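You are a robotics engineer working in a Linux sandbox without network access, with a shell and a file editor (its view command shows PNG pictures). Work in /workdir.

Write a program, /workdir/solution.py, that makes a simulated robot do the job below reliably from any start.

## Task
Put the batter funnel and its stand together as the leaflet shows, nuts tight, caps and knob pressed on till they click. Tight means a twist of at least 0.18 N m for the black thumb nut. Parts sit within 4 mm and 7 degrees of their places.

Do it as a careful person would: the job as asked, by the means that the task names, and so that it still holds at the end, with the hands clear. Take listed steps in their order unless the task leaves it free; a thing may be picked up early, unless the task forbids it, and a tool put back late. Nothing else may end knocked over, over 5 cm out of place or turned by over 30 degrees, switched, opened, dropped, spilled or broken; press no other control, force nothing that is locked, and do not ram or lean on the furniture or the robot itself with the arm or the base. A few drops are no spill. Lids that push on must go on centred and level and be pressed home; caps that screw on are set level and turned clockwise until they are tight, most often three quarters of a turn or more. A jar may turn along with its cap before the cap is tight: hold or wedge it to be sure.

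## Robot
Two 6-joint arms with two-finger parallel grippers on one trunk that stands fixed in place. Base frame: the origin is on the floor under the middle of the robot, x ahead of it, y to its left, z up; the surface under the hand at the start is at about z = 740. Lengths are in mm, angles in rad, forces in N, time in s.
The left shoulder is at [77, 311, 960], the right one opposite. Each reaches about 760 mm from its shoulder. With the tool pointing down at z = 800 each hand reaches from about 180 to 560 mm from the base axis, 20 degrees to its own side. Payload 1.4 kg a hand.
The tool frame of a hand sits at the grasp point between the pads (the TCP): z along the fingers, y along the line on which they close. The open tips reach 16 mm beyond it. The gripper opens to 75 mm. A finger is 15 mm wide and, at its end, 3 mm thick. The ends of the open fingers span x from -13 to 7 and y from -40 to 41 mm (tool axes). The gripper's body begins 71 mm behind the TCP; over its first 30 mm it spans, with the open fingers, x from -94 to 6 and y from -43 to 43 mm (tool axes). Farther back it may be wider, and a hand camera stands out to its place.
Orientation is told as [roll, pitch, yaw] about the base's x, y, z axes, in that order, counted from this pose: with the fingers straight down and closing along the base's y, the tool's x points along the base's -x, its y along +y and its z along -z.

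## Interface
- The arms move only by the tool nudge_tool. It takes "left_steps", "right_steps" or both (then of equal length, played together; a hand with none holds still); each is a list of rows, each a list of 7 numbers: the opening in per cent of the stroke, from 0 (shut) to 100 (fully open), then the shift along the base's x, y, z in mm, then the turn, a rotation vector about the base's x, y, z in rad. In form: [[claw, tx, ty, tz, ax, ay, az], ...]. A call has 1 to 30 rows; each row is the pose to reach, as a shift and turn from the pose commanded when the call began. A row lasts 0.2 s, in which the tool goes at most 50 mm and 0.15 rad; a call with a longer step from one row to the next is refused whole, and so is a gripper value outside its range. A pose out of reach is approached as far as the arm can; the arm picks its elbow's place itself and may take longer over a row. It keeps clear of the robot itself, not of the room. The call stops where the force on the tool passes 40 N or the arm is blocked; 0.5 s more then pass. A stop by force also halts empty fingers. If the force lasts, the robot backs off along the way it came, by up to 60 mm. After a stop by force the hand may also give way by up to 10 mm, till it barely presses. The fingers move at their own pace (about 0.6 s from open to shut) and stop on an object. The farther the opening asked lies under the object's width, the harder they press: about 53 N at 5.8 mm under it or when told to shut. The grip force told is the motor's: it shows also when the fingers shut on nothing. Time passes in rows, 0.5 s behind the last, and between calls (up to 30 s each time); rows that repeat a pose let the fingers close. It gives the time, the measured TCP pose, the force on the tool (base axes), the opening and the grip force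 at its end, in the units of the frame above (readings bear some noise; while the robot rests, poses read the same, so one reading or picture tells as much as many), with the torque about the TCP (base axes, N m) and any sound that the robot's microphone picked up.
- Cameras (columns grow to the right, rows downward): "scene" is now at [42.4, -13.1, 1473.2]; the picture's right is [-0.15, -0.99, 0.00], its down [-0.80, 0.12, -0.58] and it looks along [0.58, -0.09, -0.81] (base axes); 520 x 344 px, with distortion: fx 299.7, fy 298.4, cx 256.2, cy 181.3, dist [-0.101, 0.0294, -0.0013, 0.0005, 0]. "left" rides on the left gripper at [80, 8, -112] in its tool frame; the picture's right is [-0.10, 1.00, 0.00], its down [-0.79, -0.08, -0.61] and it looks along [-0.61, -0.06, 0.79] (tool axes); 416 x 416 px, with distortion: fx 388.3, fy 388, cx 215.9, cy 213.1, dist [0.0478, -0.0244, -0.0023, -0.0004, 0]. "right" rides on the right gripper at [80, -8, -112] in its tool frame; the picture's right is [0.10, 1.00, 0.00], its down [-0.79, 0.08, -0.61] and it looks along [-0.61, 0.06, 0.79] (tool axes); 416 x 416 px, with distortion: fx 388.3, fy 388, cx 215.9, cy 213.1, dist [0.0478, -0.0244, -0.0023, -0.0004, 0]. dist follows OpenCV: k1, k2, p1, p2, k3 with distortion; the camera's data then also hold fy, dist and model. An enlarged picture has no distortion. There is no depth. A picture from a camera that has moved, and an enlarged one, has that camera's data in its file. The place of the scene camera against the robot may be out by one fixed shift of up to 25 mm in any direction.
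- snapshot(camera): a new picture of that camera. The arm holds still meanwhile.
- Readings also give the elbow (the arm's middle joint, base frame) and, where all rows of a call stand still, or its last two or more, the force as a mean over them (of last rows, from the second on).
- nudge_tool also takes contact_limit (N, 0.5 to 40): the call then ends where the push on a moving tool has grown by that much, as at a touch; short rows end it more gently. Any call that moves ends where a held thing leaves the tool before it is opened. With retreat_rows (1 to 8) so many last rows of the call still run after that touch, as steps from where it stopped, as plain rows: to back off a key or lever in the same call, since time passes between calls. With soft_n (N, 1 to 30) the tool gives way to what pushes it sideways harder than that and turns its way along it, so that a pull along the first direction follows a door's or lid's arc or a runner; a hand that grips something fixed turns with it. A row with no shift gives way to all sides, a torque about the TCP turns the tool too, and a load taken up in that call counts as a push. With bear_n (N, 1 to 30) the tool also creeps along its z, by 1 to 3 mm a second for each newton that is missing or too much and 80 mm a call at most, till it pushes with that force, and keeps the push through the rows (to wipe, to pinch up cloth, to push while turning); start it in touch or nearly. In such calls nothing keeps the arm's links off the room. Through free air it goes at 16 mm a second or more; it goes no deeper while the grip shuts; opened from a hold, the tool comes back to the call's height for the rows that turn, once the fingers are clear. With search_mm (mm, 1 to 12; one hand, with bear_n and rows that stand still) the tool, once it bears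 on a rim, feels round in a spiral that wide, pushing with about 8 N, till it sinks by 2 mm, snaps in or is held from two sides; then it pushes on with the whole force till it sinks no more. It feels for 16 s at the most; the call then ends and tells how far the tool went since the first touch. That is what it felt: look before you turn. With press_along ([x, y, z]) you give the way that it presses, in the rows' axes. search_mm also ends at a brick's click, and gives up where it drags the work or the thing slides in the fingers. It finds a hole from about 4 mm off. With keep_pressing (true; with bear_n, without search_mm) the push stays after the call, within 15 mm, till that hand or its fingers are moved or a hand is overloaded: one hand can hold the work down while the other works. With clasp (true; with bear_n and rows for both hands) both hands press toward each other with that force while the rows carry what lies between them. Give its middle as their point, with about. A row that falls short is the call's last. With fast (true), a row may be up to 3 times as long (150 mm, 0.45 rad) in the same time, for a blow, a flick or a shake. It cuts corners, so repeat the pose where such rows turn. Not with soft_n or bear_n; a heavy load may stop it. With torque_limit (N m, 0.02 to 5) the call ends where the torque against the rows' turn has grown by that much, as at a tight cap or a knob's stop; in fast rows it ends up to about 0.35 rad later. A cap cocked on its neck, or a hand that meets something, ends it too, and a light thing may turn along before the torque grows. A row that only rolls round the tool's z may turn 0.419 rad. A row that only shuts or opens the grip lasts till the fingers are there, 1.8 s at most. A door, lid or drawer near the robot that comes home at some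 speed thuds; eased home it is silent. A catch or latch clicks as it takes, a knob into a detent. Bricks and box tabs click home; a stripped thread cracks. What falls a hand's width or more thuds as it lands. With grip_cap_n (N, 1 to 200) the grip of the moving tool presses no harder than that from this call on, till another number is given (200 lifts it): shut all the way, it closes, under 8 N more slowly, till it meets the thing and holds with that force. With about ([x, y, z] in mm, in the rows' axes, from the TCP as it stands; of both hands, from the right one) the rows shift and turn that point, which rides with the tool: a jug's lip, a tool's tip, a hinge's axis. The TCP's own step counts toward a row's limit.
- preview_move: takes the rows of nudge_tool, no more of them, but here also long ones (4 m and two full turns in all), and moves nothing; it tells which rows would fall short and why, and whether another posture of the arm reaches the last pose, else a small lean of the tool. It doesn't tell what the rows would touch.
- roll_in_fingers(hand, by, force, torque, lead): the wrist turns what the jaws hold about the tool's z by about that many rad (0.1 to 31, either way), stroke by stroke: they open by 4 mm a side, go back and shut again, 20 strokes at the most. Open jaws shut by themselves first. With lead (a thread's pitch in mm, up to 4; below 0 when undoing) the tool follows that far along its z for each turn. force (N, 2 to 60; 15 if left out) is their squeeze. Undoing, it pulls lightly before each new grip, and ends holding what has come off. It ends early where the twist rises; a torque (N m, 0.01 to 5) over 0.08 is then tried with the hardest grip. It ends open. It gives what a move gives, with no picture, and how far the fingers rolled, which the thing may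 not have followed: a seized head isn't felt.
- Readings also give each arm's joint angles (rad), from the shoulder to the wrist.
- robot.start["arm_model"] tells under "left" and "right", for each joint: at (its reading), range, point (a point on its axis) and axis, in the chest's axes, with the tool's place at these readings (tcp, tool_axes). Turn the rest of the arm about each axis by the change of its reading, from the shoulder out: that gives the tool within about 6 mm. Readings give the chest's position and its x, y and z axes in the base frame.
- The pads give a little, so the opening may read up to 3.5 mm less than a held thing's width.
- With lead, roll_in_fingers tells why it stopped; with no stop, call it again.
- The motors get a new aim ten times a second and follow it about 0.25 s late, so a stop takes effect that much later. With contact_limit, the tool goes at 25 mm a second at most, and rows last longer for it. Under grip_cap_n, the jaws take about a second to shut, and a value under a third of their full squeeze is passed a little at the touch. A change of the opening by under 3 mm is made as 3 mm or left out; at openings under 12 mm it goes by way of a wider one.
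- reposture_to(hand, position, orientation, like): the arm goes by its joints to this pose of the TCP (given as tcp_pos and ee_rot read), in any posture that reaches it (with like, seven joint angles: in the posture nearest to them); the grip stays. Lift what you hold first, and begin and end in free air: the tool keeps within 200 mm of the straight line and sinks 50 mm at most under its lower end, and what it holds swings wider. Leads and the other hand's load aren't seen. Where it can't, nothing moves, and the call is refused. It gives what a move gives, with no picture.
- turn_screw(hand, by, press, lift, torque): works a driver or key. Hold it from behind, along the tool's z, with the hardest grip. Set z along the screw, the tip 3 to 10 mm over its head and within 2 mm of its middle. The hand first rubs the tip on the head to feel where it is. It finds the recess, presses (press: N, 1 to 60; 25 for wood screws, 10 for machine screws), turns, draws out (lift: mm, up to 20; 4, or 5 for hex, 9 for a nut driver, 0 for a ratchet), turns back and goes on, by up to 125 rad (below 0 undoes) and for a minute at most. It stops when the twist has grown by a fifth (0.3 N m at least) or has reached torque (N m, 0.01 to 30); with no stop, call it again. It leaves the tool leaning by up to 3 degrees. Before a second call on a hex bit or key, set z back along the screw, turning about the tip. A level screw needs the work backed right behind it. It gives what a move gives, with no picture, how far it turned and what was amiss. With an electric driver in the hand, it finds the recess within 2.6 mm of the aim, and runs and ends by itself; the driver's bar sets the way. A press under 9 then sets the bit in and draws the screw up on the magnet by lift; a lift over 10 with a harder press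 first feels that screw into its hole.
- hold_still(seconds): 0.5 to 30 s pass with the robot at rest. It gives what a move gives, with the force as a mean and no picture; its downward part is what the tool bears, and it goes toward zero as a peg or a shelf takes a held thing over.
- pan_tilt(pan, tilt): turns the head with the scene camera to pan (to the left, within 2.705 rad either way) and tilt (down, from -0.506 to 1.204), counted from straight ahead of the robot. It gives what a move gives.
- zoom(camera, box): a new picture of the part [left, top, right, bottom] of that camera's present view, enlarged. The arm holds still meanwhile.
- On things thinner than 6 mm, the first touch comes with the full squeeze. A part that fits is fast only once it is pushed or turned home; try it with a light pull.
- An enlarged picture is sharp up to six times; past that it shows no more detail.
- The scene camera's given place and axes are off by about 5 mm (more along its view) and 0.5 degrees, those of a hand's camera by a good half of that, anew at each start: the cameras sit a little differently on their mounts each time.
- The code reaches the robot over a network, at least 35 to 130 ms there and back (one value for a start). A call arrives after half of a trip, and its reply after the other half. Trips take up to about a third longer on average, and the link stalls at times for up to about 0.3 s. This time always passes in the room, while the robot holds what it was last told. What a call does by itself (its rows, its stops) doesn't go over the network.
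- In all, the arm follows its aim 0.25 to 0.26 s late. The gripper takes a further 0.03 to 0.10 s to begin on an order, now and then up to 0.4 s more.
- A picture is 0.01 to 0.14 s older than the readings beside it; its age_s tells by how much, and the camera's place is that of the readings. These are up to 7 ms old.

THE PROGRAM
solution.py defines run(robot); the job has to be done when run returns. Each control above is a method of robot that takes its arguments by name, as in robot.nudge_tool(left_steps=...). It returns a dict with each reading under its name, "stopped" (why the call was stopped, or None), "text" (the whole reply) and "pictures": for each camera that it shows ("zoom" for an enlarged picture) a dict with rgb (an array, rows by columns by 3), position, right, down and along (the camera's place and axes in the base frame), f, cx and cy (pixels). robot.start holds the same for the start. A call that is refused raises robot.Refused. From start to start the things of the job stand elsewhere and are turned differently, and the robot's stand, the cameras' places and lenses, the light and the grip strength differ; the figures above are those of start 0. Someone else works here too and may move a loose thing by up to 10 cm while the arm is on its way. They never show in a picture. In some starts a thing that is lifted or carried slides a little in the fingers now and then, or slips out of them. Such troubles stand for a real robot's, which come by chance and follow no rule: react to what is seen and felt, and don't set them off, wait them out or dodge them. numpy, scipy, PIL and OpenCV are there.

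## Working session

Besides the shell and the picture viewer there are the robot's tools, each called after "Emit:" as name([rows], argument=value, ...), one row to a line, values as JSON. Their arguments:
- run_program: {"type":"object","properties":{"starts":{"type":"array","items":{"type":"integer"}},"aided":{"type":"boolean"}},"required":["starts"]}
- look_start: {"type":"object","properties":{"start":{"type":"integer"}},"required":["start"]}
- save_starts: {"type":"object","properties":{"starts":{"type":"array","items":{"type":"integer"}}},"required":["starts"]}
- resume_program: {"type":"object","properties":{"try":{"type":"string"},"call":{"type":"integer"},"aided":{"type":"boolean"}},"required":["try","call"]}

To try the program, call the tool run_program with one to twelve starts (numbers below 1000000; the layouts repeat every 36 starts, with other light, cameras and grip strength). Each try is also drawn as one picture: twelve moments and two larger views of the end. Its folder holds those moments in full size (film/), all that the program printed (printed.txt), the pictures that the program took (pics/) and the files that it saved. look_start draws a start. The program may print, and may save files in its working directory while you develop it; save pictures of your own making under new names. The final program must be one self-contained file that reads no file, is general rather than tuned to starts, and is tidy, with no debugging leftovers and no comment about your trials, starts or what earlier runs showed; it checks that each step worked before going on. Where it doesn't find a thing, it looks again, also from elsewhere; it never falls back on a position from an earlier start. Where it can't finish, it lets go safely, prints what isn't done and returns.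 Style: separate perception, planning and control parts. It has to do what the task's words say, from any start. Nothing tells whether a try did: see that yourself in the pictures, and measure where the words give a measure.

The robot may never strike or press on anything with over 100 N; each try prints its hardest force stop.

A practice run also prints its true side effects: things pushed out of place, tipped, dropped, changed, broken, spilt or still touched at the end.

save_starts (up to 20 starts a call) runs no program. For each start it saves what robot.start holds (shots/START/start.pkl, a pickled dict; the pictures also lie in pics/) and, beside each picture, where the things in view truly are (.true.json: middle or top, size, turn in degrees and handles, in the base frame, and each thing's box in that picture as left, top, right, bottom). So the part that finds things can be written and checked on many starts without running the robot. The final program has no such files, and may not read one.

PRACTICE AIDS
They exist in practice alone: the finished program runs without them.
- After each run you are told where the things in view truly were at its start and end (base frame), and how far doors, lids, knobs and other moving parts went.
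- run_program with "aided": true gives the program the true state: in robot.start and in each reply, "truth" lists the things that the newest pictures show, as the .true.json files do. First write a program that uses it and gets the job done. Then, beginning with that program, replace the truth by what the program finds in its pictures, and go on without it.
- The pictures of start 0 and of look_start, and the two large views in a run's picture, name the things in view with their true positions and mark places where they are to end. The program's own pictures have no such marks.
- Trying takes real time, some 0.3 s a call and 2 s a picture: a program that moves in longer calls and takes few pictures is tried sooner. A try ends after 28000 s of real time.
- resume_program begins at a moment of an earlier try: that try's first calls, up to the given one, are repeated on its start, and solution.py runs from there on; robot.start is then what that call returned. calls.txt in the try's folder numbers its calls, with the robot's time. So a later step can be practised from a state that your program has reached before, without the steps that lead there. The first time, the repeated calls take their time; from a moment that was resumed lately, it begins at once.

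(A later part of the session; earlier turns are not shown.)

```bash
cd /workdir; cat src/f_finding.py; nproc
```

```text
# ======================================================================================
# Perception: finding things by their colour and outline
# ======================================================================================

FIXED = np.zeros((6, 6))
COLOURS = ("steel", "red", "yellow", "blue", "black", "coiled")
SEARCHED = (400.0, 640.0)
LEANS = (0.35, 0.7, 1.1, 1.95, 2.35, 2.75)


def chroma(rgb):
    """Each pixel's logarithmic red and blue against its green."""
    logs = np.log(np.asarray(rgb, np.float32) + 6)
    return logs[..., [0, 2]] - logs[..., 1:2]


def colour_cast(rgb):
    """The chroma of grey in a wide view, most of which is the grey room."""
    tints = chroma(cv2.blur(np.asarray(rgb), (5, 5))).reshape(-1, 2)
    cast = np.zeros(2)
    for within in (0.3, 0.15, 0.1):
        cast = np.median(tints[np.abs(tints - cast).max(1) <= max(within, np.abs(tints - cast).max(1).min())], axis=0)
    return cast


def ripple(picture, scale):
    """The contrast of patches of stripes as fine as a spring's coils."""
    grey = np.log(cv2.GaussianBlur(picture.rgb.astype(np.float32).mean(2), (0, 0), max(0.25 * scale, 0.5)) + 6)
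    small, large = (cv2.getStructuringElement(cv2.MORPH_ELLIPSE, (int(mm * scale) | 1,) * 2) for mm in (3.6, 6))
    contrast = cv2.morphologyEx(grey, cv2.MORPH_CLOSE, small) - cv2.morphologyEx(grey, cv2.MORPH_OPEN, small)
    return cv2.morphologyEx(cv2.GaussianBlur(contrast, (0, 0), 0.7 * scale), cv2.MORPH_OPEN, large)


def standing_out(picture, scale):
    """How far each pixel's tones lie from those of most of its surroundings."""
    shrink = max(2 * scale, 1)
    small = cv2.resize(np.uint8(picture.tones.clip(0, 255)), None, None, 1 / shrink, 1 / shrink, cv2.INTER_AREA)
    ground = cv2.resize(cv2.medianBlur(small, int(44 * scale / shrink) | 1), tuple(picture.size))
    return cv2.GaussianBlur(np.linalg.norm(picture.smooth - ground, axis=2), (0, 0), scale)


def colour_map(picture, cast, colour):
    """How much each pixel looks like a part of this colour, from -1 to 1."""
    scale = picture.scale_at(picture.on_level(picture.size / 2, BOARD_Z)[0])
    if colour == "steel":
        return np.clip((standing_out(picture, scale) - 20) / 10, -1, 1)
    if colour == "coiled":
        contrast = ripple(picture, scale)
        return np.clip((contrast - np.median(contrast) - 0.12) / 0.08, -1, 1)
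    rgb = cv2.GaussianBlur(picture.rgb, (0, 0), 0.8)
    red, blue = np.moveaxis(chroma(rgb) - cast, -1, 0)
    shade = np.log(rgb.max(2) + 6.0)
    shade = np.percentile(shade, 80) - shade
    likeness = {"red": (red - 0.48) / 0.15,
                "blue": (blue - red - 0.45) / 0.2,
                "yellow": (-blue - 0.78) / 0.15,
                "brass": (-blue - 0.52) / 0.15,
                "black": np.minimum((shade - 0.5 + 1.5 * np.minimum(blue + 0.1, 0)) / 0.2,
                                    (0.35 - np.maximum(red, blue)) / 0.1)}[colour]
    return np.clip(likeness, -1, 1).astype(np.float32)


def find_board(picture):
    """The pose of the board's middle that best explains the wood colour in a picture, or None."""
    cell = 5.0
    x, y = np.meshgrid(np.arange(50, 950, cell), np.arange(-900, 900, cell), indexing="ij")
    u = picture.project(np.stack([x, y, np.full_like(x, BOARD_Z)], -1)).astype(np.float32)
    tint = chroma(cv2.GaussianBlur(picture.rgb, (0, 0), 1.0)) @ np.float32([1, -1])
    wood = cv2.remap(np.float32(tint - np.median(tint) > 0.35), u, None, cv2.INTER_LINEAR)
    cells = np.stack(np.meshgrid(np.arange(-260, 261, cell), np.arange(-500, 501, cell), indexing="ij"), -1)
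    best = (0.45, None)
    for yaw in np.radians(np.arange(-12, 13, 2)):
        local = cells @ turning(EZ, yaw)[:2, :2]
        plate = (local > PLATE.low[:2]).all(-1) & (local < PLATE.high[:2]).all(-1)
        template = np.float32((np.abs(local) < BOARD_HALF).all(-1) & ~plate)
        _, score, _, (column, row) = cv2.minMaxLoc(cv2.matchTemplate(wood, template, cv2.TM_CCOEFF_NORMED))
        if score > best[0]:
            best = (score, pose(turning(EZ, yaw), [x[row, column] + 260, y[row, column] + 500, 0]))
    return best[1]


def find_leaflet(picture):
    """The pose of the leaflet's foot at which a picture is brightest just inside its rim, against just outside."""
    rim = np.linspace(LEAFLET_CORNERS, np.roll(LEAFLET_CORNERS, 1, 0), 14)[1:-1].reshape(-1, 3)
    outward = unit(rim - LEAFLET_CORNERS.mean(0))
    x, y, yaw = combinations(np.arange(170, 300, 4), np.arange(-200, 200, 5), np.arange(-0.26, 0.27, 0.02))
    poses, grey = pose(turning(EZ, yaw), np.c_[x, y, np.full(len(x), TABLE_Z)]), picture.smooth.mean(2)[None]
    inside, outside = (values_at(grey, 0, picture.project(apply(poses, rim + mm * outward))) for mm in (-6, 6))
    return poses[np.clip(inside - outside, -8, 12).mean(1).argmax()]


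def peaks(values, apart, least):
    """The highest local peaks of a map, as (value, [row, column])."""
    at = np.argwhere((values == cv2.dilate(values, np.ones((int(apart) | 1,) * 2))) & (values > least))
    return sorted(zip(values[tuple(at.T)], at), key=lambda peak: -peak[0])[:8]


def values_at(maps, layer, u):
    where = np.rint(u).astype(int)
    return maps[layer, np.clip(where[..., 1], 0, maps.shape[1] - 1), np.clip(where[..., 0], 0, maps.shape[2] - 1)]


def respun(picture, T, blockers):
    """The funnel's pose spun about its axis to where its ears show, if that is plainly elsewhere; else None."""
    poses, scale = T @ pose(turning(EZ, np.arange(0, np.pi, 0.04))), picture.scale_at(T[:3, 3])
    shrink, worths = int(np.clip(2 ** np.round(np.log2(scale)), 1, 8)), []
    for spun in poses:
        rows = visible_edges(picture, Solid(FUNNEL, at=spun), blockers, 2 * scale)
        u, normals, _ = edge_geometry(picture, spun, rows[np.hypot(*rows[:, :2].T) > FUNNEL.high[0] + 1])
        worths.append((values_at(picture.edge_maps(shrink), directions(normals), (u + 0.5) / shrink - 0.5) - 0.1).sum())
    trace('respun', worths[0], max(worths), np.argmax(worths), np.median(worths))  #DEV
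    return poses[np.argmax(worths)] if max(worths) > max(0, worths[-1], *worths[:2]) + 12 else None


def depths(body, eye, ends):
    back = inverse(body.T)
    return body.shape.meets(apply(back, eye), apply(back, ends))


def misfit(errors):
    return np.log1p((errors * errors).sum(-1) / 150)


class Canvas:
    """A coarse cut-out of a picture round a point, against which drawings of a part are checked."""

    LIGHTS = unit([(0, 0, 1), (1, 0, 0.8), (-1, 0, 0.8), (0, 1, 0.8), (0, -1, 0.8)])

    def __init__(self, scene, picture, cast, kind, point, radius):
        scale = picture.scale_at(point)
        step = max(min(kind.size / 50, 1.6) * scale, 1.0)
        steps = np.arange(-radius * scale, radius * scale, step)
        self.u = picture.project(point) + np.stack(np.meshgrid(steps, steps), -1).reshape(-1, 2)
        self.side, self.grain, self.part_size = len(steps), step / scale, kind.size
        layers = np.dstack([picture.tones, colour_map(picture, cast, kind.colour), colour_map(picture, cast, "brass")])
        columns, rows = np.clip(np.rint(self.u), 0, picture.size - 1).astype(int).T
        layers = cv2.GaussianBlur(layers, (0, 0), 0.5 * step)[rows, columns]
        self.colour, self.brass = layers[:, 3], layers[:, 4]
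        self.tones = 25 * layers[:, [3, 3, 3]] if kind.colour == "coiled" else layers[:, :3]
        self.eye = picture.T[:3, 3]
        self.ends = self.eye + 2000 * picture.rays(self.u)
        floors = np.array([depths(body, self.eye, self.ends) for body in (scene.table, scene.board, scene.plate)])
        self.depth = np.minimum(floors.min(0), 1)
        self.X = self.eye + self.depth[:, None] * (self.ends - self.eye)
        free = (self.depth < 1) & (self.u > 0).all(1) & (self.u < picture.size - 1).all(1)
        free[free] = unhidden(self.X[free], self.eye, scene.coverings())
        self.free = self.blurred(free, 1.2 / self.grain)[:, 0] > 0.95
        faces = 2 * floors.argmin(0) + (np.abs(self.X[:, 2:] - [TABLE_Z, BOARD_Z, PLATE_Z]).min(1) < 1)
        self.backdrop = np.zeros_like(self.tones)
        for face in np.unique(faces):
            shown = (faces == face) & self.free & (self.colour < 0)
            self.backdrop[faces == face] = np.median(self.tones[shown if shown.any() else faces == face], axis=0)

    def blurred(self, layers, sigma=0.8):
        square = np.float32(layers).reshape(self.side, self.side, -1)
        return cv2.GaussianBlur(square, (0, 0), sigma).reshape(len(layers), -1)

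    def compare(self, kind, T):
        """Draw the part, lit and coloured as suits the picture best.

        Returns how much misfit that removes (for each square mm), and how well the part's colours lie inside
        its silhouette and not outside (from -1 to 1).
        """
        shape, back = kind.shape, inverse(T)
        depth = depths(Solid(shape, at=T), self.eye, self.ends)
        shown = depth < self.depth
        X = apply(back, self.eye + depth[shown, None] * (self.ends[shown] - self.eye))
        normals, insert = shape.normals(X), np.hypot(X[:, :1], X[:, 1:2]) < kind.insert
        lit = [np.sqrt(np.maximum(normals @ way, 0)) * ~shape.blocks(X + 0.3 * normals, X + 300 * way)
               for way in self.LIGHTS @ T[:3, :3]]
        lit = np.stack([np.ones(len(X)), *lit], 1)
        layers = np.zeros((len(shown), 9))
        layers[shown, :8] = np.c_[lit * ~insert, lit[:, :2] * insert]
        near = ~shown & (np.linalg.norm(self.X - apply(T, shape.middle), axis=1) < kind.size / 2 + 15)
        layers[near, 8] = np.exp(-np.maximum(shape.distance(apply(back, self.X[near])), 0) / 3)
        layers = self.blurred(layers)
        used = self.free & (layers[:, [0, 6, 8]].sum(1) > 0.03)
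        A, wanted = layers[used], (self.tones - self.blurred(self.backdrop * ~shown[:, None]))[used]
        before = after = misfit((self.tones - self.blurred(self.backdrop))[used])
        weights = np.ones(len(A))
        for _ in range(3):
            B = A.T * weights
            after = misfit(wanted - A @ np.linalg.solve(B @ A + 0.05 * np.eye(9), B @ wanted))
            weights = np.exp(-after)
        self.last = (layers, used, A @ np.linalg.solve(B @ A + 0.05 * np.eye(9), B @ wanted), shown)  #DEV
        cover = self.blurred(np.isfinite(depth), 2.5 / self.grain)[:, 0]
        inside, beside = self.free & shown & (cover > 0.55), self.free & (cover > 0.02) & (cover < 0.15)
        suits = np.where(layers[:, 6] > 0.5, self.brass, self.colour)[inside].sum() / (inside.sum() + 30)
        return (before - after).sum() * self.grain ** 2, (suits - self.colour[beside].sum() / (beside.sum() + 30)) / 2


@dataclass
class Guess:
    """A pose that a part may have, how far off it may be, and how likely it is beforehand (over 1: seen there before).

    Once rated, it has a fitted pose and a merit against other guesses, and is sure or not.
    """

    T: np.ndarray
    shift: tuple
    turn: tuple
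    odds: float = 1.0
    fitted: np.ndarray = None
    merit: float = 0.0
    sure: bool = False
    search: object = None

    def adopt(self):
        """If the guess is sure, and there is room and a part left for it, believe that the part lies so."""
        search = self.search
        part = self.sure and (search.part if search.part.state == "missing" else search.scene.missing(search.kind))
        if part and search.scene.has_room(part, self.T):
            part.state = "loose" if search.fit(self, part).accept(0.35) else "missing"
            part.sightings += [(search.eye, part.middle)] if part.state == "loose" else []
        return bool(part) and part.state == "loose"


class Search:
    """A picture in which a part is looked for. What known things cover says nothing for or against it."""

    def __init__(self, scene, eye, picture, part):
        self.scene, self.picture, self.part, self.kind = scene, picture, part, part.kind
        self.eye = picture.T[:3, 3]
        grid = np.stack(np.meshgrid(*[np.arange(1.5, n, 4) for n in picture.size]), -1)
        X = picture.on_level(grid.reshape(-1, 2), BOARD_Z)
        free = (picture.depth(X) > 0) & (X[:, 0] > TABLE_EDGE) & (np.abs(X[:, :2]) < SEARCHED).all(1)
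        free[free] = unhidden(X[free], self.eye, scene.coverings())
        free = cv2.erode(np.float32(free).reshape(grid.shape[:2]), np.ones((3, 3)))
        self.free = cv2.resize(free, None, fx=4, fy=4)[:picture.size[1], :picture.size[0]]
        self.colours = colour_map(picture, eye.cast, self.kind.colour) * self.free

    def patches(self):
        """Points, each with its weight, where the picture shows a patch of the part's colour and size."""
        picture, kind = self.picture, self.kind
        evidence, least = np.maximum(self.colours, 0), 0.05 if kind.large else 0.15
        sigma = min(kind.size / 3.5 * picture.scale_at(picture.on_level(picture.size / 2, BOARD_Z)[0]), 70)
        height = max(kind.half_height(turning(EY, rest.tilt)) for rest in kind.rests)
        return [(weight, picture.on_level(at[::-1], BOARD_Z + height)[0])
                for weight, at in peaks(cv2.GaussianBlur(evidence, (0, 0), sigma), 2 * sigma, least)]

    @cached_property
    def bare(self):
        """Where the picture shows neither known things nor the edges of table, board and plate."""
        picture, bare = self.picture, self.free.copy()
        for body in (self.scene.table, self.scene.board, self.scene.plate):
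            for X in apply(body.T, visible_edges(picture, body, [], 4)[:, :3]):
                cv2.circle(bare, np.int32(picture.project(X)), int(4 * picture.scale_at(X)), 0, -1)
        return bare

    def unexplained_edges(self, shrink):
        maps = self.picture.edge_maps(shrink)
        return (maps - maps.mean(0)) * cv2.resize(self.bare, maps.shape[:0:-1], interpolation=cv2.INTER_AREA)

    def streak(self, T, shifts=0):
        """How much more the picture stands out along a slender part's axis than beside it, for each shift of it."""
        axis = apply(T, np.linspace(0, self.kind.size, 14)[:, None] * EZ)
        aside = 15 * unit(np.cross(T[:3, 2], T[:3, 3] - self.eye))
        evidence = np.pad(np.maximum(self.colours, 0) * self.bare, 1)[None]
        on, left, right = (values_at(evidence, 0, self.picture.project(axis + side * aside + shifts) + 1).mean(-1)
                           for side in (0, 1, -1))
        return on - (left + right) / 2

    def outlines(self, rest):
        """Points, each with its weight, where the picture shows edges like those of the part in this rest."""
        picture, kind = self.picture, self.kind
        middle = picture.on_level(picture.size / 2, BOARD_Z + kind.half_height(turning(EY, rest.tilt)))[0]
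        scale = picture.scale_at(middle)
        shrink = int(np.clip(2 ** np.round(np.log2(2.5 * scale)), 1, 8))
        steps = np.arange(-170, 171, 4.0)
        shifts = np.stack(np.meshgrid(steps, steps, [0.0]), -1).reshape(-1, 1, 3)
        maps, worth = np.pad(self.unexplained_edges(shrink), ((0, 0), (1, 1), (1, 1))), np.zeros(len(shifts))
        for R in kind.orientations(rest.tilt, 0.16, spins=[0.0]):
            T = kind.centred(R, middle)
            rows = visible_edges(picture, Solid(kind.shape, at=T), [], kind.size * scale / 12)
            if len(rows) >= 12:
                u = picture.project(apply(T, rows[:, :3]) + shifts)
                ways = directions(edge_geometry(picture, T, rows)[1])
                edges = np.average(values_at(maps, ways, (u + 0.5) / shrink + 0.5), 1, np.bincount(ways)[ways] ** -0.5)
                worth = np.maximum(worth, edges + (0.3 * self.streak(T, shifts) if kind.slender else 0))
        worth *= middle[0] + shifts[:, 0, 0] > TABLE_EDGE
        found = peaks(np.float32(worth).reshape(len(steps), -1), 20, 0.06)
        return [(weight, middle + [*steps[at[::-1]], 0]) for weight, at in found]

    def on_sight_line(self, point, z):
        return self.eye + (point - self.eye) * (z - self.eye[2]) / (point[2] - self.eye[2])

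    def outline(self, T):
        """The edge samples of the part in a pose: their pixels and normals, and which of them bound its silhouette."""
        picture, shape = self.picture, self.kind.shape
        spacing = max(self.kind.size * picture.scale_at(apply(T, shape.middle)) / 25, 3)
        rows = visible_edges(picture, Solid(shape, at=T), [], spacing)
        u, normals, _ = edge_geometry(picture, T, rows)
        eye, beside = apply(inverse(T), self.eye), rows[:, :3] + 1.5 * rows[:, 6:9]
        return u, normals, (rows[:, 9] > 0) & ~shape.blocks(2 * beside - eye, eye)

    def slide(self, R, point, reach):
        """The best match of the part's edges, with these axes, near a point's sight line: its worth and middle."""
        point = self.on_sight_line(point, self.scene.floor_at(point) + self.kind.half_height(R))
        (u, normals, bounds), scale = self.outline(self.kind.centred(R, point)), self.picture.scale_at(point)
        if bounds.sum() < 12:
            return -np.inf, point
        shrink = int(np.clip(2 ** np.round(np.log2(scale * np.clip(self.kind.size / 25, 0.9, 3.5))), 1, 8))
        steps = np.arange(-int(reach * scale / shrink), int(reach * scale / shrink) + 1) * shrink
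        shifts = np.stack(np.meshgrid(steps, steps), -1).reshape(-1, 1, 2)
        edges = values_at(self.picture.edge_maps(shrink), directions(normals), (u + shifts + 0.5) / shrink - 0.5)
        inside, outside = (values_at(self.colours[None], 0, (u + side * (1.3 * scale + 1) * normals)[bounds] + shifts)
                           for side in (-1, 1))
        worth = edges.mean(1) + 0.2 * (inside - outside).mean(1) * (self.kind.colour != "steel")
        best = worth.argmax()
        return worth[best], self.picture.on_level(self.picture.project(point) + shifts[best, 0], point[2])[0]

    def level_guesses(self, R, point):
        kind, guesses = self.kind, []
        for floor in (PLATE_Z, BOARD_Z, TABLE_Z):
            middle = self.on_sight_line(point, floor + kind.half_height(R))
            if floor in self.scene.floor_at(middle + 2.5 * np.array([EX, -EX, EY, -EY])):
                askew = kind.large and kind.half_height(R) < 60
                doubts = ((5, 5, 4), (0.05, 0.05, 0.08)) if askew else ((2.5, 2.5, 0.6), (0.015, 0.015, 0.2))
                guesses.append(Guess(kind.centred(R, middle), *doubts, 1.0 if R[2, 2] > 0.9 else 0.96))
        return guesses

    def leaning_guesses(self, R, point):
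        """The pose with these axes that has one side on a step and the other on the floor below, if there is one."""
        skin = (self.kind.shape.skin - self.kind.shape.middle) @ R.T
        middles = np.array([self.on_sight_line(point, z + self.kind.half_height(R)) for z in (TABLE_Z, BOARD_Z)])
        floors = self.scene.floor_at(middles[:, None] + skin)
        gaps = np.where(floors > floors.min(1, keepdims=True), middles[:, None, 2] + skin[:, 2] - floors, np.inf).min(1)
        fits = (np.abs(gaps) < 4.5) & (floors.min(1) == (TABLE_Z, BOARD_Z))
        return [Guess(self.kind.centred(R, at), (1.5, 1.5, 1.5), (0.14, 0.14, 0.2), 0.93) for at in middles[fits]]

    def guesses(self, point, reach):
        """The likeliest poses of a part that shows near this point."""
        kind, step = self.kind, np.clip(16 / self.kind.size, 0.1, 0.4)
        around = point + (kind.size / 2 + 18) * np.array([EX, -EX, EY, -EY])
        families = [([rest.tilt], self.level_guesses, 8 if kind.turns else 3) for rest in kind.rests]
        if not kind.large and np.ptp(self.scene.floor_at(around)) > 0:
            families.append((LEANS, self.leaning_guesses, 4))
        guesses = []
        for tilts, settle, count in families:
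            slid = [(*self.slide(R, point, reach), R) for tilt in tilts for R in kind.orientations(tilt, step)]
            slid = sorted((s for s in slid if s[0] > 0.1), key=lambda s: -s[0])
            taken = []
            for _, middle, R in slid[:30]:
                if len(taken) < count and all(self.differ(R, other) for other in taken) and settle(R, middle):
                    taken.append(R)
                    guesses += settle(R, middle)
        return guesses

    def differ(self, A, B):
        return ((A @ self.kind.symmetries[:, :3, :3]) * B).sum((1, 2)).max() < 1 + 2 * np.cos(0.28)

    def fit(self, guess, part):
        part.lay(guess.T, guess.shift, guess.turn)
        return match(self.picture, [part], self.scene.blockers())

    def weakest_side(self, T):
        """The share of edges found on that side of the part's silhouette where it is least."""
        u, normals, bounds = self.outline(T)
        hits = edge_hits(*self.picture.nearest_edges(u, normals, 2.5), self.picture.scale_at(T[:3, 3]))
        angles = np.arange(8) * np.pi / 4
        sides = (normals @ [np.cos(angles), np.sin(angles)] > 0.7).T & bounds & (values_at(self.free[None], 0, u) > 0)
        return min((hits[side].mean() for side in sides if side.sum() >= 3), default=1.0)

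    def share_in_view(self, T, fit):
        shape, eye = self.kind.shape, apply(inverse(T), self.eye)
        rows = shape.edges(eye, 2.0)
        return fit.length / (2.0 * (~shape.blocks(rows[:, :3] + 0.25 * rows[:, 6:9], eye)).sum())

    def crisp_length(self, T):
        """How much more of the part's edges in a pose shows crisply than dimly (mm)."""
        picture, scale = self.picture, self.picture.scale_at(T[:3, 3])
        rows = visible_edges(picture, Solid(self.kind.shape, at=T), self.scene.blockers(), 4)
        steps = picture.steps_across(*edge_geometry(picture, T, rows)[:2], 0.6 * scale) if len(rows) else np.zeros(0)
        return (steps / (steps + 15) - 0.4).sum() * 4 / scale

    def rate(self, guess, canvas):
        """Fit the part's edges from a guess on, and tell how well that explains the picture.

        Bare steel mirrors its surroundings, so only its edges count. From close by, a part's finer edges count too.
        """
        fit, belief, picture, kind = self.fit(guess, self.part), self.part.belief, self.picture, self.kind
        saved = belief.save()
        belief.restore(saved, fit.change)
        T = picture.T @ inverse(picture.camera.T) @ self.part.T
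        belief.restore(saved)
        self.part.state, guess.search, seen_before = "missing", self, guess.odds > 1
        if fit.length < min(1.2 * kind.size, 50 if seen_before else np.inf) or not self.scene.has_room(self.part, T):
            return guess
        guess.fitted = T
        if kind.slender and abs(T[2, 2]) < 0.7:
            streak = self.streak(T)
            guess.merit, guess.sure = (fit.score + streak) / 2 * guess.odds, fit.score > 0.4 and streak > 0.4
            guess.notes = (fit.score, streak, self.share_in_view(T, fit))  #DEV
            return guess
        if kind.colour == "steel":
            guess.merit = fit.score * guess.odds
            guess.sure = fit.score > 0.45 if seen_before else self.share_in_view(T, fit) > 0.55 and (
                fit.score > 0.75 or fit.score > 0.55 and self.weakest_side(T) > 0.25)
            guess.notes = (fit.score, self.weakest_side(T), self.share_in_view(T, fit))  #DEV
            return guess
        gain, colour = canvas.compare(kind, T)
        if picture.camera is self.scene.rig.head:
            guess.merit = gain * guess.odds * (1 + 0.2 * fit.score) * (1 + 0.3 * colour)
        else:
            edges = 2 * self.crisp_length(T) / canvas.part_size + 4 * fit.score
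            beforehand = 7 * (guess.odds - 1) - self.part.off_sight(T)
            guess.merit = gain + canvas.part_size ** 2 * (edges + 4 * colour + beforehand)
        plain = colour > 0.45 and (kind.large or colour + 0.15 * gain / kind.size ** 2 > 0.8)
        end_on = kind.colour == "coiled" and abs(T[:3, 2] @ unit(T[:3, 3] - self.eye)) > 0.75
        guess.sure = (fit.score > 0.4 and plain or seen_before and fit.score + colour > 1.1
                      or end_on and fit.score > 0.62 and fit.score + colour > 0.95)
        guess.notes = (fit.score, colour, gain / kind.size ** 2)  #DEV
        return guess
2
```

```bash
cd /workdir; sed -n 283,405p src/j_job.py
```

```text
        """Measure how the held part sits in the fingers; it may have slid or turned between the pads."""
        part = hand.load
        part.loosen(part.slip(hand, slack))
        if hand.holds:
            return self.scene.look(hand, [part], part.corners, 12, part.slip(hand, 4.0)).accept(0.4)
        raise Trouble("it has slipped out of the fingers")

    def landings(self, hand, rests):
        """Poses of the held part and of the tool for setting it down, the best first."""
        part = hand.load
        for options in (rests, resting_places(self.scene, part), makeshift_places(self.scene, part)):
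            reaches = [self.reach(hand, part, grips_like(inverse(part.value), hand.span, leeway), moved(T, drop * EZ),
                                  extra=drop, caution=0.3) for T, leeway in options for drop in (0, 3, 7)]
            for reach in sorted(reaches, key=lambda reach: reach.least.min()):
                if reach.best() is not None:
                    yield reach.part_pose, reach.best()

    def set_down(self, hand, rests=()):
        """Put the held part down on the board, if possible in one of these rests, given as (pose, leeway)."""
        part, kind = hand.load, hand.load.kind
        for rest, tool in itertools.islice(self.landings(hand, rests), 12):
            if self.find_way(hand, hand.tool.joints_for(moved(tool, 28 * EZ)), [tool]):
                trace('set down', kind.name, apply(rest, kind.shape.middle), np.degrees(np.arccos(rest[2, 2].clip(-1, 1))).round(), len(rests))  #DEV
                self.check_load(hand)
                self.lower_to_floor(hand, tool)
                self.let_go(hand)
                R = kind.aligned(rest, part.T)[:3, :3]
                middle = [*apply(rest, kind.shape.middle)[:2], BOARD_Z + kind.half_height(R)]
                part.lay(kind.centred(R, middle), (3, 3, 1), 0.05)
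                return
        raise Trouble("there is no room to set it down")

    def lower_to_floor(self, hand, tool):
        """Go down at about this pose till the load, or else a fingertip, touches."""
        balls = hand.balls()
        X = apply(tool, balls[:, :3])
        tool = moved(tool, (self.scene.floor_at(X) - X[:, 2] + balls[:, 3] - 1).max() * EZ)
        hand.slide([moved(tool, 7 * EZ)])
        hand.steer(moved(tool, 4 * EZ), PAD, 25, 1.2, 3)
        hand.slide([moved(tool, -1.5 * EZ)], 2.5, free=False)

    def let_go(self, hand, leave=True):
        part = hand.load
        hand.relax()
        part.hand_over(None, FIXED)
        hand.load, part.state = None, "loose"
        hand.open(hand.span + max(hand.width - part.kind.width, 0))
        if leave:
            self.back_off(hand)

    def back_off(self, hand):
        hand.slide([T for T in way_out(hand.T)[2:] if joint_room(hand.tool.joints_for(T)) > 0])


# ======================================================================================
# Control: fitting the parts
# ======================================================================================

ASIDE = ((0, 0), (0, 0), (1.2, 0), (-0.6, 1), (-0.6, -1), (0, 0), (-1.8, 0), (0.9, 1.6), (0.9, -1.6))


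class Fitter(Porter):
    """Brings a held part to its place, and presses or screws it home."""

    def watch(self, hand, part, place, way):
        """The cameras that are to watch: the hand's own, and the other hand's from the side or else the head's."""
        helper = self.rig.other(hand)
        room, bodies = self.room(helper, others_way=way, opened=True), [part, self.scene.fitted[place.carrier]]
        focus = apply(part.T, place.tip) - 6 * EZ
        for q in side_views(helper, room, hand.camera.T[:3, 3], focus, bodies, self.scene.blockers())[:3]:
            if self.try_to_go(helper, q, opening=FULL_OPENING):
                helper.tool.forget(0.7, 5.0)
                self.scene.look(helper, [self.scene.plate]).accept(0.5)
                return [hand, helper]
        self.park(helper)
        return [hand, self.rig]

    def sight(self, eyes, part, place, jolt=None):
        """Measure the part against what it is to meet. Returns whether it was seen."""
        scene, seen = self.scene, False
        mates = [scene.fitted[name] for name in (place.carrier, *place.guides)]
        for eye in eyes:
            points, margin = part.corners, 14
            if place.lever < 50:
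                mouth = apply(scene.target(place), place.tip) + (place.entry - 12) * EZ
                points = [part.T[:3, 3], part.T[:3, 3] + min(part.shape.high[2], 60) * EZ, mouth]
                margin += part.shape.high[0]
            fit = scene.look(eye, [part, *mates], points, margin, jolt)
            shows, hidden = fit.score_of(part) > 0.4, len(fit.hits.get(part, ())) < 12
            seen |= (shows or hidden) and fit.accept(0.4) and shows
        return seen

    def sight_load(self, hand, eyes, place, slack):
        part = hand.load
        if not hand.holds:
            raise Trouble("it has slipped out of the fingers")
        part.loosen(part.slip(hand, slack))
        hand.tool.forget(0.8, 1.5)
        self.scene.sway(place, slack)
        return self.sight(eyes, part, place, part.slip(hand, 4.0))

    def bring(self, hand, place):
        """Hold the part over its place and measure it there. Returns the cameras that watch it."""
        part, scene = hand.load, self.scene
        if np.linalg.norm(scene.error(part, place)[:2]) < 12 and scene.error(part, place)[2] < place.clear:
            hand.slide([moved(hand.T, (place.clear - scene.error(part, place)[2]) * EZ)])
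        grips, low = grips_like(inverse(part.value), hand.span), place.stop + 1.5
        tool = self.reach(hand, part, grips, moved(scene.target(place), low * EZ), lift=place.clear - low, caution=0.3,
                          firm=place.finish == "click").best()
        if tool is None:
            part.tried.append(hand.grip)
            self.set_down(hand)
            raise Trouble("this grip doesn't reach its place")
        self.go(hand, moved(tool, (place.clear - low) * EZ), [tool])
        if part.T[2, 2] < 0:
            part.reset(part.T @ part.kind.symmetries[-1], FIXED, hand.tool)
        eyes = self.watch(hand, part, place, way_out(tool)[::2])
        if not self.sight_load(hand, eyes, place, 1.0):
            raise Trouble("it can't be made out in the fingers")
        if part.shape is FUNNEL and not scene.check_ears(eyes[-1], part):
            raise Trouble("its ears point elsewhere")
        return eyes
```

```bash
cd /workdir; cat src/g_scene.py; sed -n 1,400p dev/t46.py | head -80
```

```text
# ======================================================================================
# Perception: the board and the parts on it
# ======================================================================================


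class Trouble(Exception):
    """A look, a move or a step went otherwise than planned."""


class Gone(Trouble):
    """A part isn't where it was left."""


class Lost(Trouble):
    """A search of the whole table hasn't found a part."""


def zoom_box(view, points, margin, least=70):
    """The part of a camera's view, of the view's own proportions, that shows these points with a margin (mm)."""
    points = np.atleast_2d(points)
    u = view.project(points)
    span = np.ptp(u, axis=0) + 2 * margin * view.scale_at(points.mean(0))
    size = view.size * np.clip((span / view.size).max(), least / view.size[0], 1)
    corner = np.clip((u.min(0) + u.max(0) - size) / 2, 0, view.size - size)
    return None if size[0] > 0.85 * view.size[0] else np.r_[corner, corner + size]


class Part(Body):
    """One part of the job: missing, loose, held or fitted."""

    def __init__(self, belief, kind):
        super().__init__(belief, kind.shape, np.eye(4), FIXED)
        self.kind, self.state, self.tried, self.sightings = kind, "missing", [], []

    @property
    def middle(self):
        return apply(self.T, self.shape.middle)

    @property
    def corners(self):
        return apply(self.T, self.shape.corners)

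    @property
    def points(self):
        """Points just inside the part's surface."""
        skin = self.shape.skin[::len(self.shape.skin) // 60 + 1]
        return apply(self.T, 0.8 * skin + 0.2 * self.shape.middle)

    def play(self, shift, turn, axes=np.eye(3), about=None):
        """The covariance of shifts and turns along these world axes, about a point of the part (else its middle)."""
        A = adjoint(pose(self.T[:3, :3].T @ axes, self.shape.middle if about is None else about))
        if self.kind.turns == 0:
            A[5] = 0
        return A @ spread(shift, turn) @ A.T

    def slip(self, hand, slack):
        """The covariance of a slide and a turn between a hand's pads."""
        pad = apply(inverse(self.value), PAD)
        return slack ** 2 * self.play([1.5, 0.3, 1.5], [0.012, 0.05, 0.012], hand.T[:3, :3], pad)

    def distrust(self, grips):
        """A cost for each grip, by how often it or another one at the same angle has failed on this part."""
        failures = sum((np.abs(grips.T - T)[:, :3, :size].max((1, 2)) < 0.1) for T in self.tried for size in (3, 3, 4))
        return np.where(failures < 6, failures, np.inf)

    def off_sight(self, T):
        """A cost for a pose that lies beside the lines along which the part was sighted before."""
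        misses = [np.cross(apply(T, self.shape.middle) - middle, unit(middle - eye)) for eye, middle in self.sightings]
        return np.mean([min(miss @ miss / 36, 3) for miss in misses] or [0])

    def lay(self, T, shift, turn):
        """Believe that the part lies loose about here. On its side it may have rolled."""
        self.reset(T, FIXED)
        self.loosen(self.play(shift, turn) + self.play(0.0, [0, 0, 0.3 * np.hypot(*T[:2, 2])], T[:3, :3]))
        self.state = "loose"


class Scene:
    """Everything on the table, as far as it is known."""

    def __init__(self, rig):
        belief = rig.belief
        self.rig = rig
        self.plate = Body(belief, PLATE, pose(p=PLATE_Z * EZ), FIXED)
        self.board = Body(belief, BOARD, np.eye(4), spread([1.0, 1.0, 0.5], [0.0005, 0.0005, 0.002]))
        self.holders = Body(belief, HOLDERS, np.eye(4), spread([0.7, 0.7, 0.2], 0.0005), self.board)
        self.table, self.platform = Solid(TABLE), Solid(PLATFORM, rig.base)
        self.floors = [self.board, self.table, self.platform]
        self.leaflet = Solid(LEAFLET)
        self.furniture = [self.holders, self.leaflet, Solid(TOWEL)]
        self.parts = [Part(belief, KINDS[place.kind]) for place in PLACES]
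        self.fitted = {"plate": self.plate}
        self.hints, self.refuted = [], []

    def known(self, but=None):
        return [p for p in self.parts if p.state != "missing" and p is not but]

    def loose(self, kind):
        return [p for p in self.parts if p.state == "loose" and p.kind is kind]

    def things(self, but=None):
        return [self.plate, *self.furniture, *(p for p in self.known(but) if p.state != "held")]

    def obstacles(self, but=None):
        return self.floors + self.things(but)

    def blockers(self):
        return [self.board, self.plate, self.holders, self.platform, *self.known(), *self.rig.arms()]

    def coverings(self):
        return [self.platform, Solid(SOCKETS_AND_PEGS, self.plate), *self.furniture, *self.known(), *self.rig.arms()]

    def clutter(self):
        """The layer over the table in which unknown things may lie."""
        return Solid(TALL_CLUTTER if any(p.kind.large and p.state == "missing" for p in self.parts) else LOW_CLUTTER)

    def target(self, place, part=None):
        """The pose of a place; with a part, the one of its kind that lies nearest to the part's pose."""
        carrier = self.fitted[place.carrier].T
        T = pose((carrier if KINDS[place.kind].turns else self.plate.T)[:3, :3], apply(carrier, place.at))
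        if place.guides == LEGS:
            off = np.array([apply(inverse(T) @ self.fitted[name].T, 150 * EZ)[:2] for name in LEGS]) - SOCKETS
            turn = np.mean([x * dy - y * dx for (x, y), (dx, dy) in zip(SOCKETS, off - off.mean(0))]) / 76 ** 2
            T = T @ pose(turning(EZ, turn), [*off.mean(0), 0])
        return T if part is None else part.kind.aligned(T, part.T)

    def obstacles_to_come(self, part):
        """What will stand about when the last part of this one's kind is due: the stand so far, and the parts left."""
        poses, due = {"plate": self.plate.T}, max(k for k, place in enumerate(PLACES) if place.kind == part.kind.name)
        for place in PLACES[:due]:
            poses[place.name] = poses[place.carrier] @ pose(p=place.at)
        later = [KINDS[place.kind] for place in PLACES[due:]]
        return [*self.floors, self.plate, *self.furniture, *(p for p in self.known(part) if p.kind in later),
                *(Solid(KINDS[place.kind].shape, at=poses[place.name]) for place in PLACES[:due])]

    def error(self, part, place):
        """How far the part's tip is from its place along x, y and z, and by what angle the part is turned from it."""
        T = self.target(place, part)
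        return np.r_[apply(part.T, place.tip) - apply(T, place.tip), turn_between(part.T, T)]

    def install(self, part, place):
        part.hand_over(self.fitted[place.carrier], FIXED)
        if self.rig.clicked:
            part.reset(self.target(place, part), spread(0.5, 0.01), self.fitted[place.carrier])
        part.state, self.fitted[place.name] = "fitted", part

    def sway(self, place, amount):
        """Allow for the play of the fitted parts that a place depends on."""
        for other in PLACES:
            if other.name in (place.carrier, *place.guides, "carrier ring") and other.name in self.fitted:
                part = self.fitted[other.name]
                part.loosen(amount ** 2 * part.play(*other.sway, about=other.tip))
        self.plate.loosen(amount ** 2 * spread([0.3, 0.3, 0], [0, 0, 0.002]))

    def floor_at(self, X):
        """The height of the plate, board or table under these points."""
        local = apply(inverse(self.plate.T), X)[..., :2]
        on_plate = ((local > PLATE.low[:2]) & (local < PLATE.high[:2])).all(-1)
        on_board = (np.abs(np.asarray(X)[..., :2]) < BOARD_HALF).all(-1)
        return np.where(on_plate, PLATE_Z, np.where(on_board, BOARD_Z, TABLE_Z))

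    def has_room(self, part, T):
        """Whether a part in this pose would be on the table, and stay out of board, plate and other parts."""
        skin = apply(T, part.shape.skin)
        if skin[:, 0].mean() < TABLE_EDGE - 5:
            return False
        inside = [(p.shape.distance(apply(inverse(p.T), skin)) < 0.5).mean() for p in self.known(part)
                  if np.linalg.norm(p.middle - skin.mean(0)) < (p.kind.size + part.kind.size) * 0.7]
        sunk = self.floor_at(skin + 2 * np.sign(skin)) - skin[:, 2] > 3
        return sunk.mean() < 0.06 and max(inside, default=0) < 0.2

    def in_sight(self, part, eye):
        """Whether the other things leave most of a part to be seen from this point."""
        return unhidden(part.points, eye, self.obstacles(part)).mean() > 0.7

    def look(self, eye, bodies, points=None, margin=15.0, jolt=None):
        """Take a picture with a hand's camera or the head's, enlarged round the points, and fit the bodies to it.

        If the first body fits badly, it may have had a jolt: a twist with this covariance.
        """
        picture = eye.picture(None if points is None else zoom_box(eye.view(), points, margin))
        fit, belief = match(picture, bodies, self.blockers()), self.rig.belief
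        if jolt is not None and fit.score_of(bodies[0]) < 0.7:
            before = belief.P.copy()
            bodies[0].loosen(jolt)
            wider = match(picture, bodies, self.blockers())
            if wider.score_of(bodies[0]) > max(fit.score_of(bodies[0]) + 0.1, 0.45):
                trace('jolt', fit.score_of(bodies[0]), wider.score_of(bodies[0]))  #DEV
                fit = wider
            else:
                belief.P = before
        trace('look', picture, bodies, self.blockers(), fit)  #DEV
        return fit

    def examine(self, eye, parts, point, reach, guesses=()):
        """The best guess, from an enlarged picture, of how one of these missing parts lies near a point."""
        radius = 0.6 * max(part.kind.size for part in parts) + reach + 4
        picture = eye.picture(zoom_box(eye.view(), point, radius))
        canvas = Canvas(self, picture, eye.cast, parts[0].kind, point, radius)
        rated = [search.rate(guess, canvas) for search in [Search(self, eye, picture, part) for part in parts]
                 for guess in [*guesses, *(search.guesses(point, reach) if reach else [])]]
        for _ in range(0 if eye is self.rig or not reach else 2):
            leaning = sorted((g for g in rated if g.fitted is not None and g.turn[0] > 0.1), key=lambda g: -g.merit)
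            rated += [g.search.rate(Guess(g.fitted, g.shift, g.turn, g.odds), canvas) for g in leaning[:4]]
        best = max(rated, key=lambda guess: guess.merit, default=Guess(pose(p=point), 0, 0))
        spun = respun(picture, best.fitted, self.blockers()) if parts[0].shape is FUNNEL and best.merit > 0.4 else None
        if spun is not None:
            best = best.search.rate(Guess(spun, best.shift, (*best.turn[:2], 0.04), best.odds), canvas)
            rated = [best]  #DEV
        trace('identify', picture, rated, canvas)  #DEV
        return best

    def inspect(self, eye, part):
        """Find out from close by how a loose part lies. Returns whether it is there at all."""
        kind, point = part.kind, part.middle
        believed = Guess(part.T, (3, 3, 2.5), (0.03, 0.03, 0.05) if kind.large else (0.06, 0.06, 0.1), 1.04)
        part.state = "missing"
        best = self.examine(eye, [part], point, 0 if kind.large else 13, [believed])
        best.sure |= believed.sure
        if not best.adopt():
            part.sightings = []
            self.refuted += [] if kind.large else [(kind, point)]
        elif not kind.large:
            self.unsink(part, best.search.eye)
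        return part.state == "loose"

    def unsink(self, part, eye):
        """If a part seems to lie in the floor, believe it so much nearer to the eye that it lies on it."""
        skin, ray = apply(part.T, part.shape.skin), eye - part.middle
        part.value = moved(part.value, np.clip(self.floor_at(skin).min() - skin[:, 2].min(), 0, 3) * ray / ray[2])

    def check_ears(self, eye, funnel):
        """Whether the funnel's ears are where they are believed to be. If not, the belief is put right."""
        picture = eye.picture(zoom_box(eye.view(), funnel.corners, 10))
        spun = respun(picture, funnel.T, [body for body in self.blockers() if body is not funnel])
        if spun is not None:
            funnel.reset(spun, funnel.play(2.0, 0.03), funnel.parent)
        return spun is None

    def in_holder(self, eye, part):
        """Look for a missing part in its holders, first upright and then leaning."""
        for lean, home in itertools.product((0.02, 0.06), part.kind.homes):
            poses = [pose(R, apply(self.holders.T, home)) for R in part.kind.orientations(0, 0.4)[:8]]
            guesses = [Guess(T, (75 * lean, 75 * lean, 0.8), (lean, lean, 0.15))
                       for T in poses if self.has_room(part, T)]
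            if guesses and part.state == "missing":
                self.examine(eye, [part], apply(poses[0], part.shape.middle), 0, guesses).adopt()

    def missing(self, kind):
        return next((p for p in self.parts if p.kind is kind and p.state == "missing"), None)

    def rivals(self, kind):
        """One missing part of this kind, and of each other kind that could be taken for it."""
        kinds = [k for k in KINDS.values() if k.colour == kind.colour and 0.7 < k.size / kind.size < 1.4]
        return list(filter(None, map(self.missing, [kind] if kind.large else kinds)))

    def try_spots(self, eye, kind, spots):
        """Examine the likeliest of these weighted spots for missing parts of a kind, and take the best guesses."""
        tried, guesses, reach = [], [], 14 if kind.colour == "steel" else 0.3 * kind.size + 3
        for _, spot in sorted(spots, key=lambda pair: -pair[0]):
            wanted = sum(p.kind is kind and p.state == "missing" for p in self.parts)
            enough = sum(g.sure and g.search.kind is kind for g in guesses) >= wanted and len(tried) > wanted
            if not enough and len(tried) < (4 if kind.large else 12) and all(
                    np.linalg.norm(spot - other) > min(kind.size / 2, 40) for other in tried):
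                tried.append(spot)
                guesses.append(self.examine(eye, self.rivals(kind), spot, reach))
        for guess, spot in sorted(zip(guesses, tried), key=lambda pair: -pair[0].merit):
            refuted = eye is self.rig and any(k is kind and np.linalg.norm(spot - at) < 20 for k, at in self.refuted)
            if refuted or not guess.adopt():
                self.hints.append((guess.merit, kind, spot))

    def scan(self, eye, boxes):
        """Look for the missing parts, the most striking first, in these parts of a camera's view.

        Steel parts that have fallen over come last, as other parts' edges can feign them.
        """
        pictures = [eye.picture(box) for box in boxes]
        kinds = sorted(KINDS.values(), key=lambda kind: (not kind.large, COLOURS.index(kind.colour), -kind.size))
        wanted = [(kind, rest) for kind in kinds for rest in (kind.rests if kind.colour == "steel" else [None])]
        for kind, rest in sorted(wanted, key=lambda pair: bool(pair[1] and pair[1].tilt)):
            if self.missing(kind):
                searches = [Search(self, eye, picture, self.missing(kind)) for picture in pictures]
                self.try_spots(eye, kind, sum((s.outlines(rest) if rest else s.patches() for s in searches), []))

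    def recheck(self, parts):
        """With the head's camera, check that the plate and these loose parts lie where they did."""
        jolt = spread([25, 25, 0], [0, 0, 0.1])
        fit = self.look(self.rig, [self.plate, self.board], apply(self.plate.T, PLATE.corners), 40, jolt)
        if not fit.accept() and len(fit.hits.get(self.plate, ())) > 150 and fit.score_of(self.plate) < 0.25:
            raise Trouble("the foot plate isn't where it was")
        for part in parts:
            part.hand_over(None, part.play([1.0, 1.0, 0.2], [0.004, 0.004, 0.02]))
            jolt = part.play([3, 3, 0.2], 0.04) if part.kind.large else None
            fit = self.look(self.rig, [part], part.corners, jolt=jolt)
            if fit.length > 1.5 * part.kind.size and not fit.accept(0.4):
                part.state, part.sightings = "missing", []

    def survey(self):
        """With the head's camera, check the loose parts and look for the missing ones."""
        rig, view = self.rig, self.rig.view()
        self.hints = []
        self.recheck([p for p in self.parts if p.state == "loose"])
        for part in self.parts:
            if part.state == "missing":
                self.in_holder(rig, part)
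        middles = [(x, y, BOARD_Z) for x in (-125, 30, 185) for y in np.linspace(-470, 470, 5)]
        if any(part.state == "missing" for part in self.parts):
            self.scan(rig, [zoom_box(view, middle, 100) for middle in middles])
from t15 import *
import json
np.set_printoptions(precision=2,suppress=True,linewidth=200)
def getpic(run,n,cam):
    f=glob.glob(f'/workdir/runs/{run}/pics/{n:03d}_*.json')[0]; d=json.load(open(f)); d['rgb']=cv2.imread(f[:-4]+'png')[...,::-1].copy(); return Picture(d,cam)
if __name__=='__main__':
  for run in ('048_start27','048_start28'):
    job=off(run+'/ck/*_p.pkl'); sc=job.scene; part=sc.loose(KINDS['funnel'])[0]; STATE['job']=job
    for h in job.rig.hands: h.tool.q=PARKED[h.side]
    T=part.T; part.state='missing'
    S=Search(sc,job.rig,getpic(run,16,job.rig.head),part); spins=np.arange(-1.57,1.57,0.04)
    t=time.time(); w=S.spin_worths(T,spins); print(time.time()-t,w.round().astype(int))
    T2=T@pose(turning(EZ,spins[w.argmax()])); g=S.rate(Guess(T2,(1,1,.5),(.01,.01,.05)),None); print(g.notes,np.degrees(np.arctan2(*g.fitted[1::-1,0])))
```

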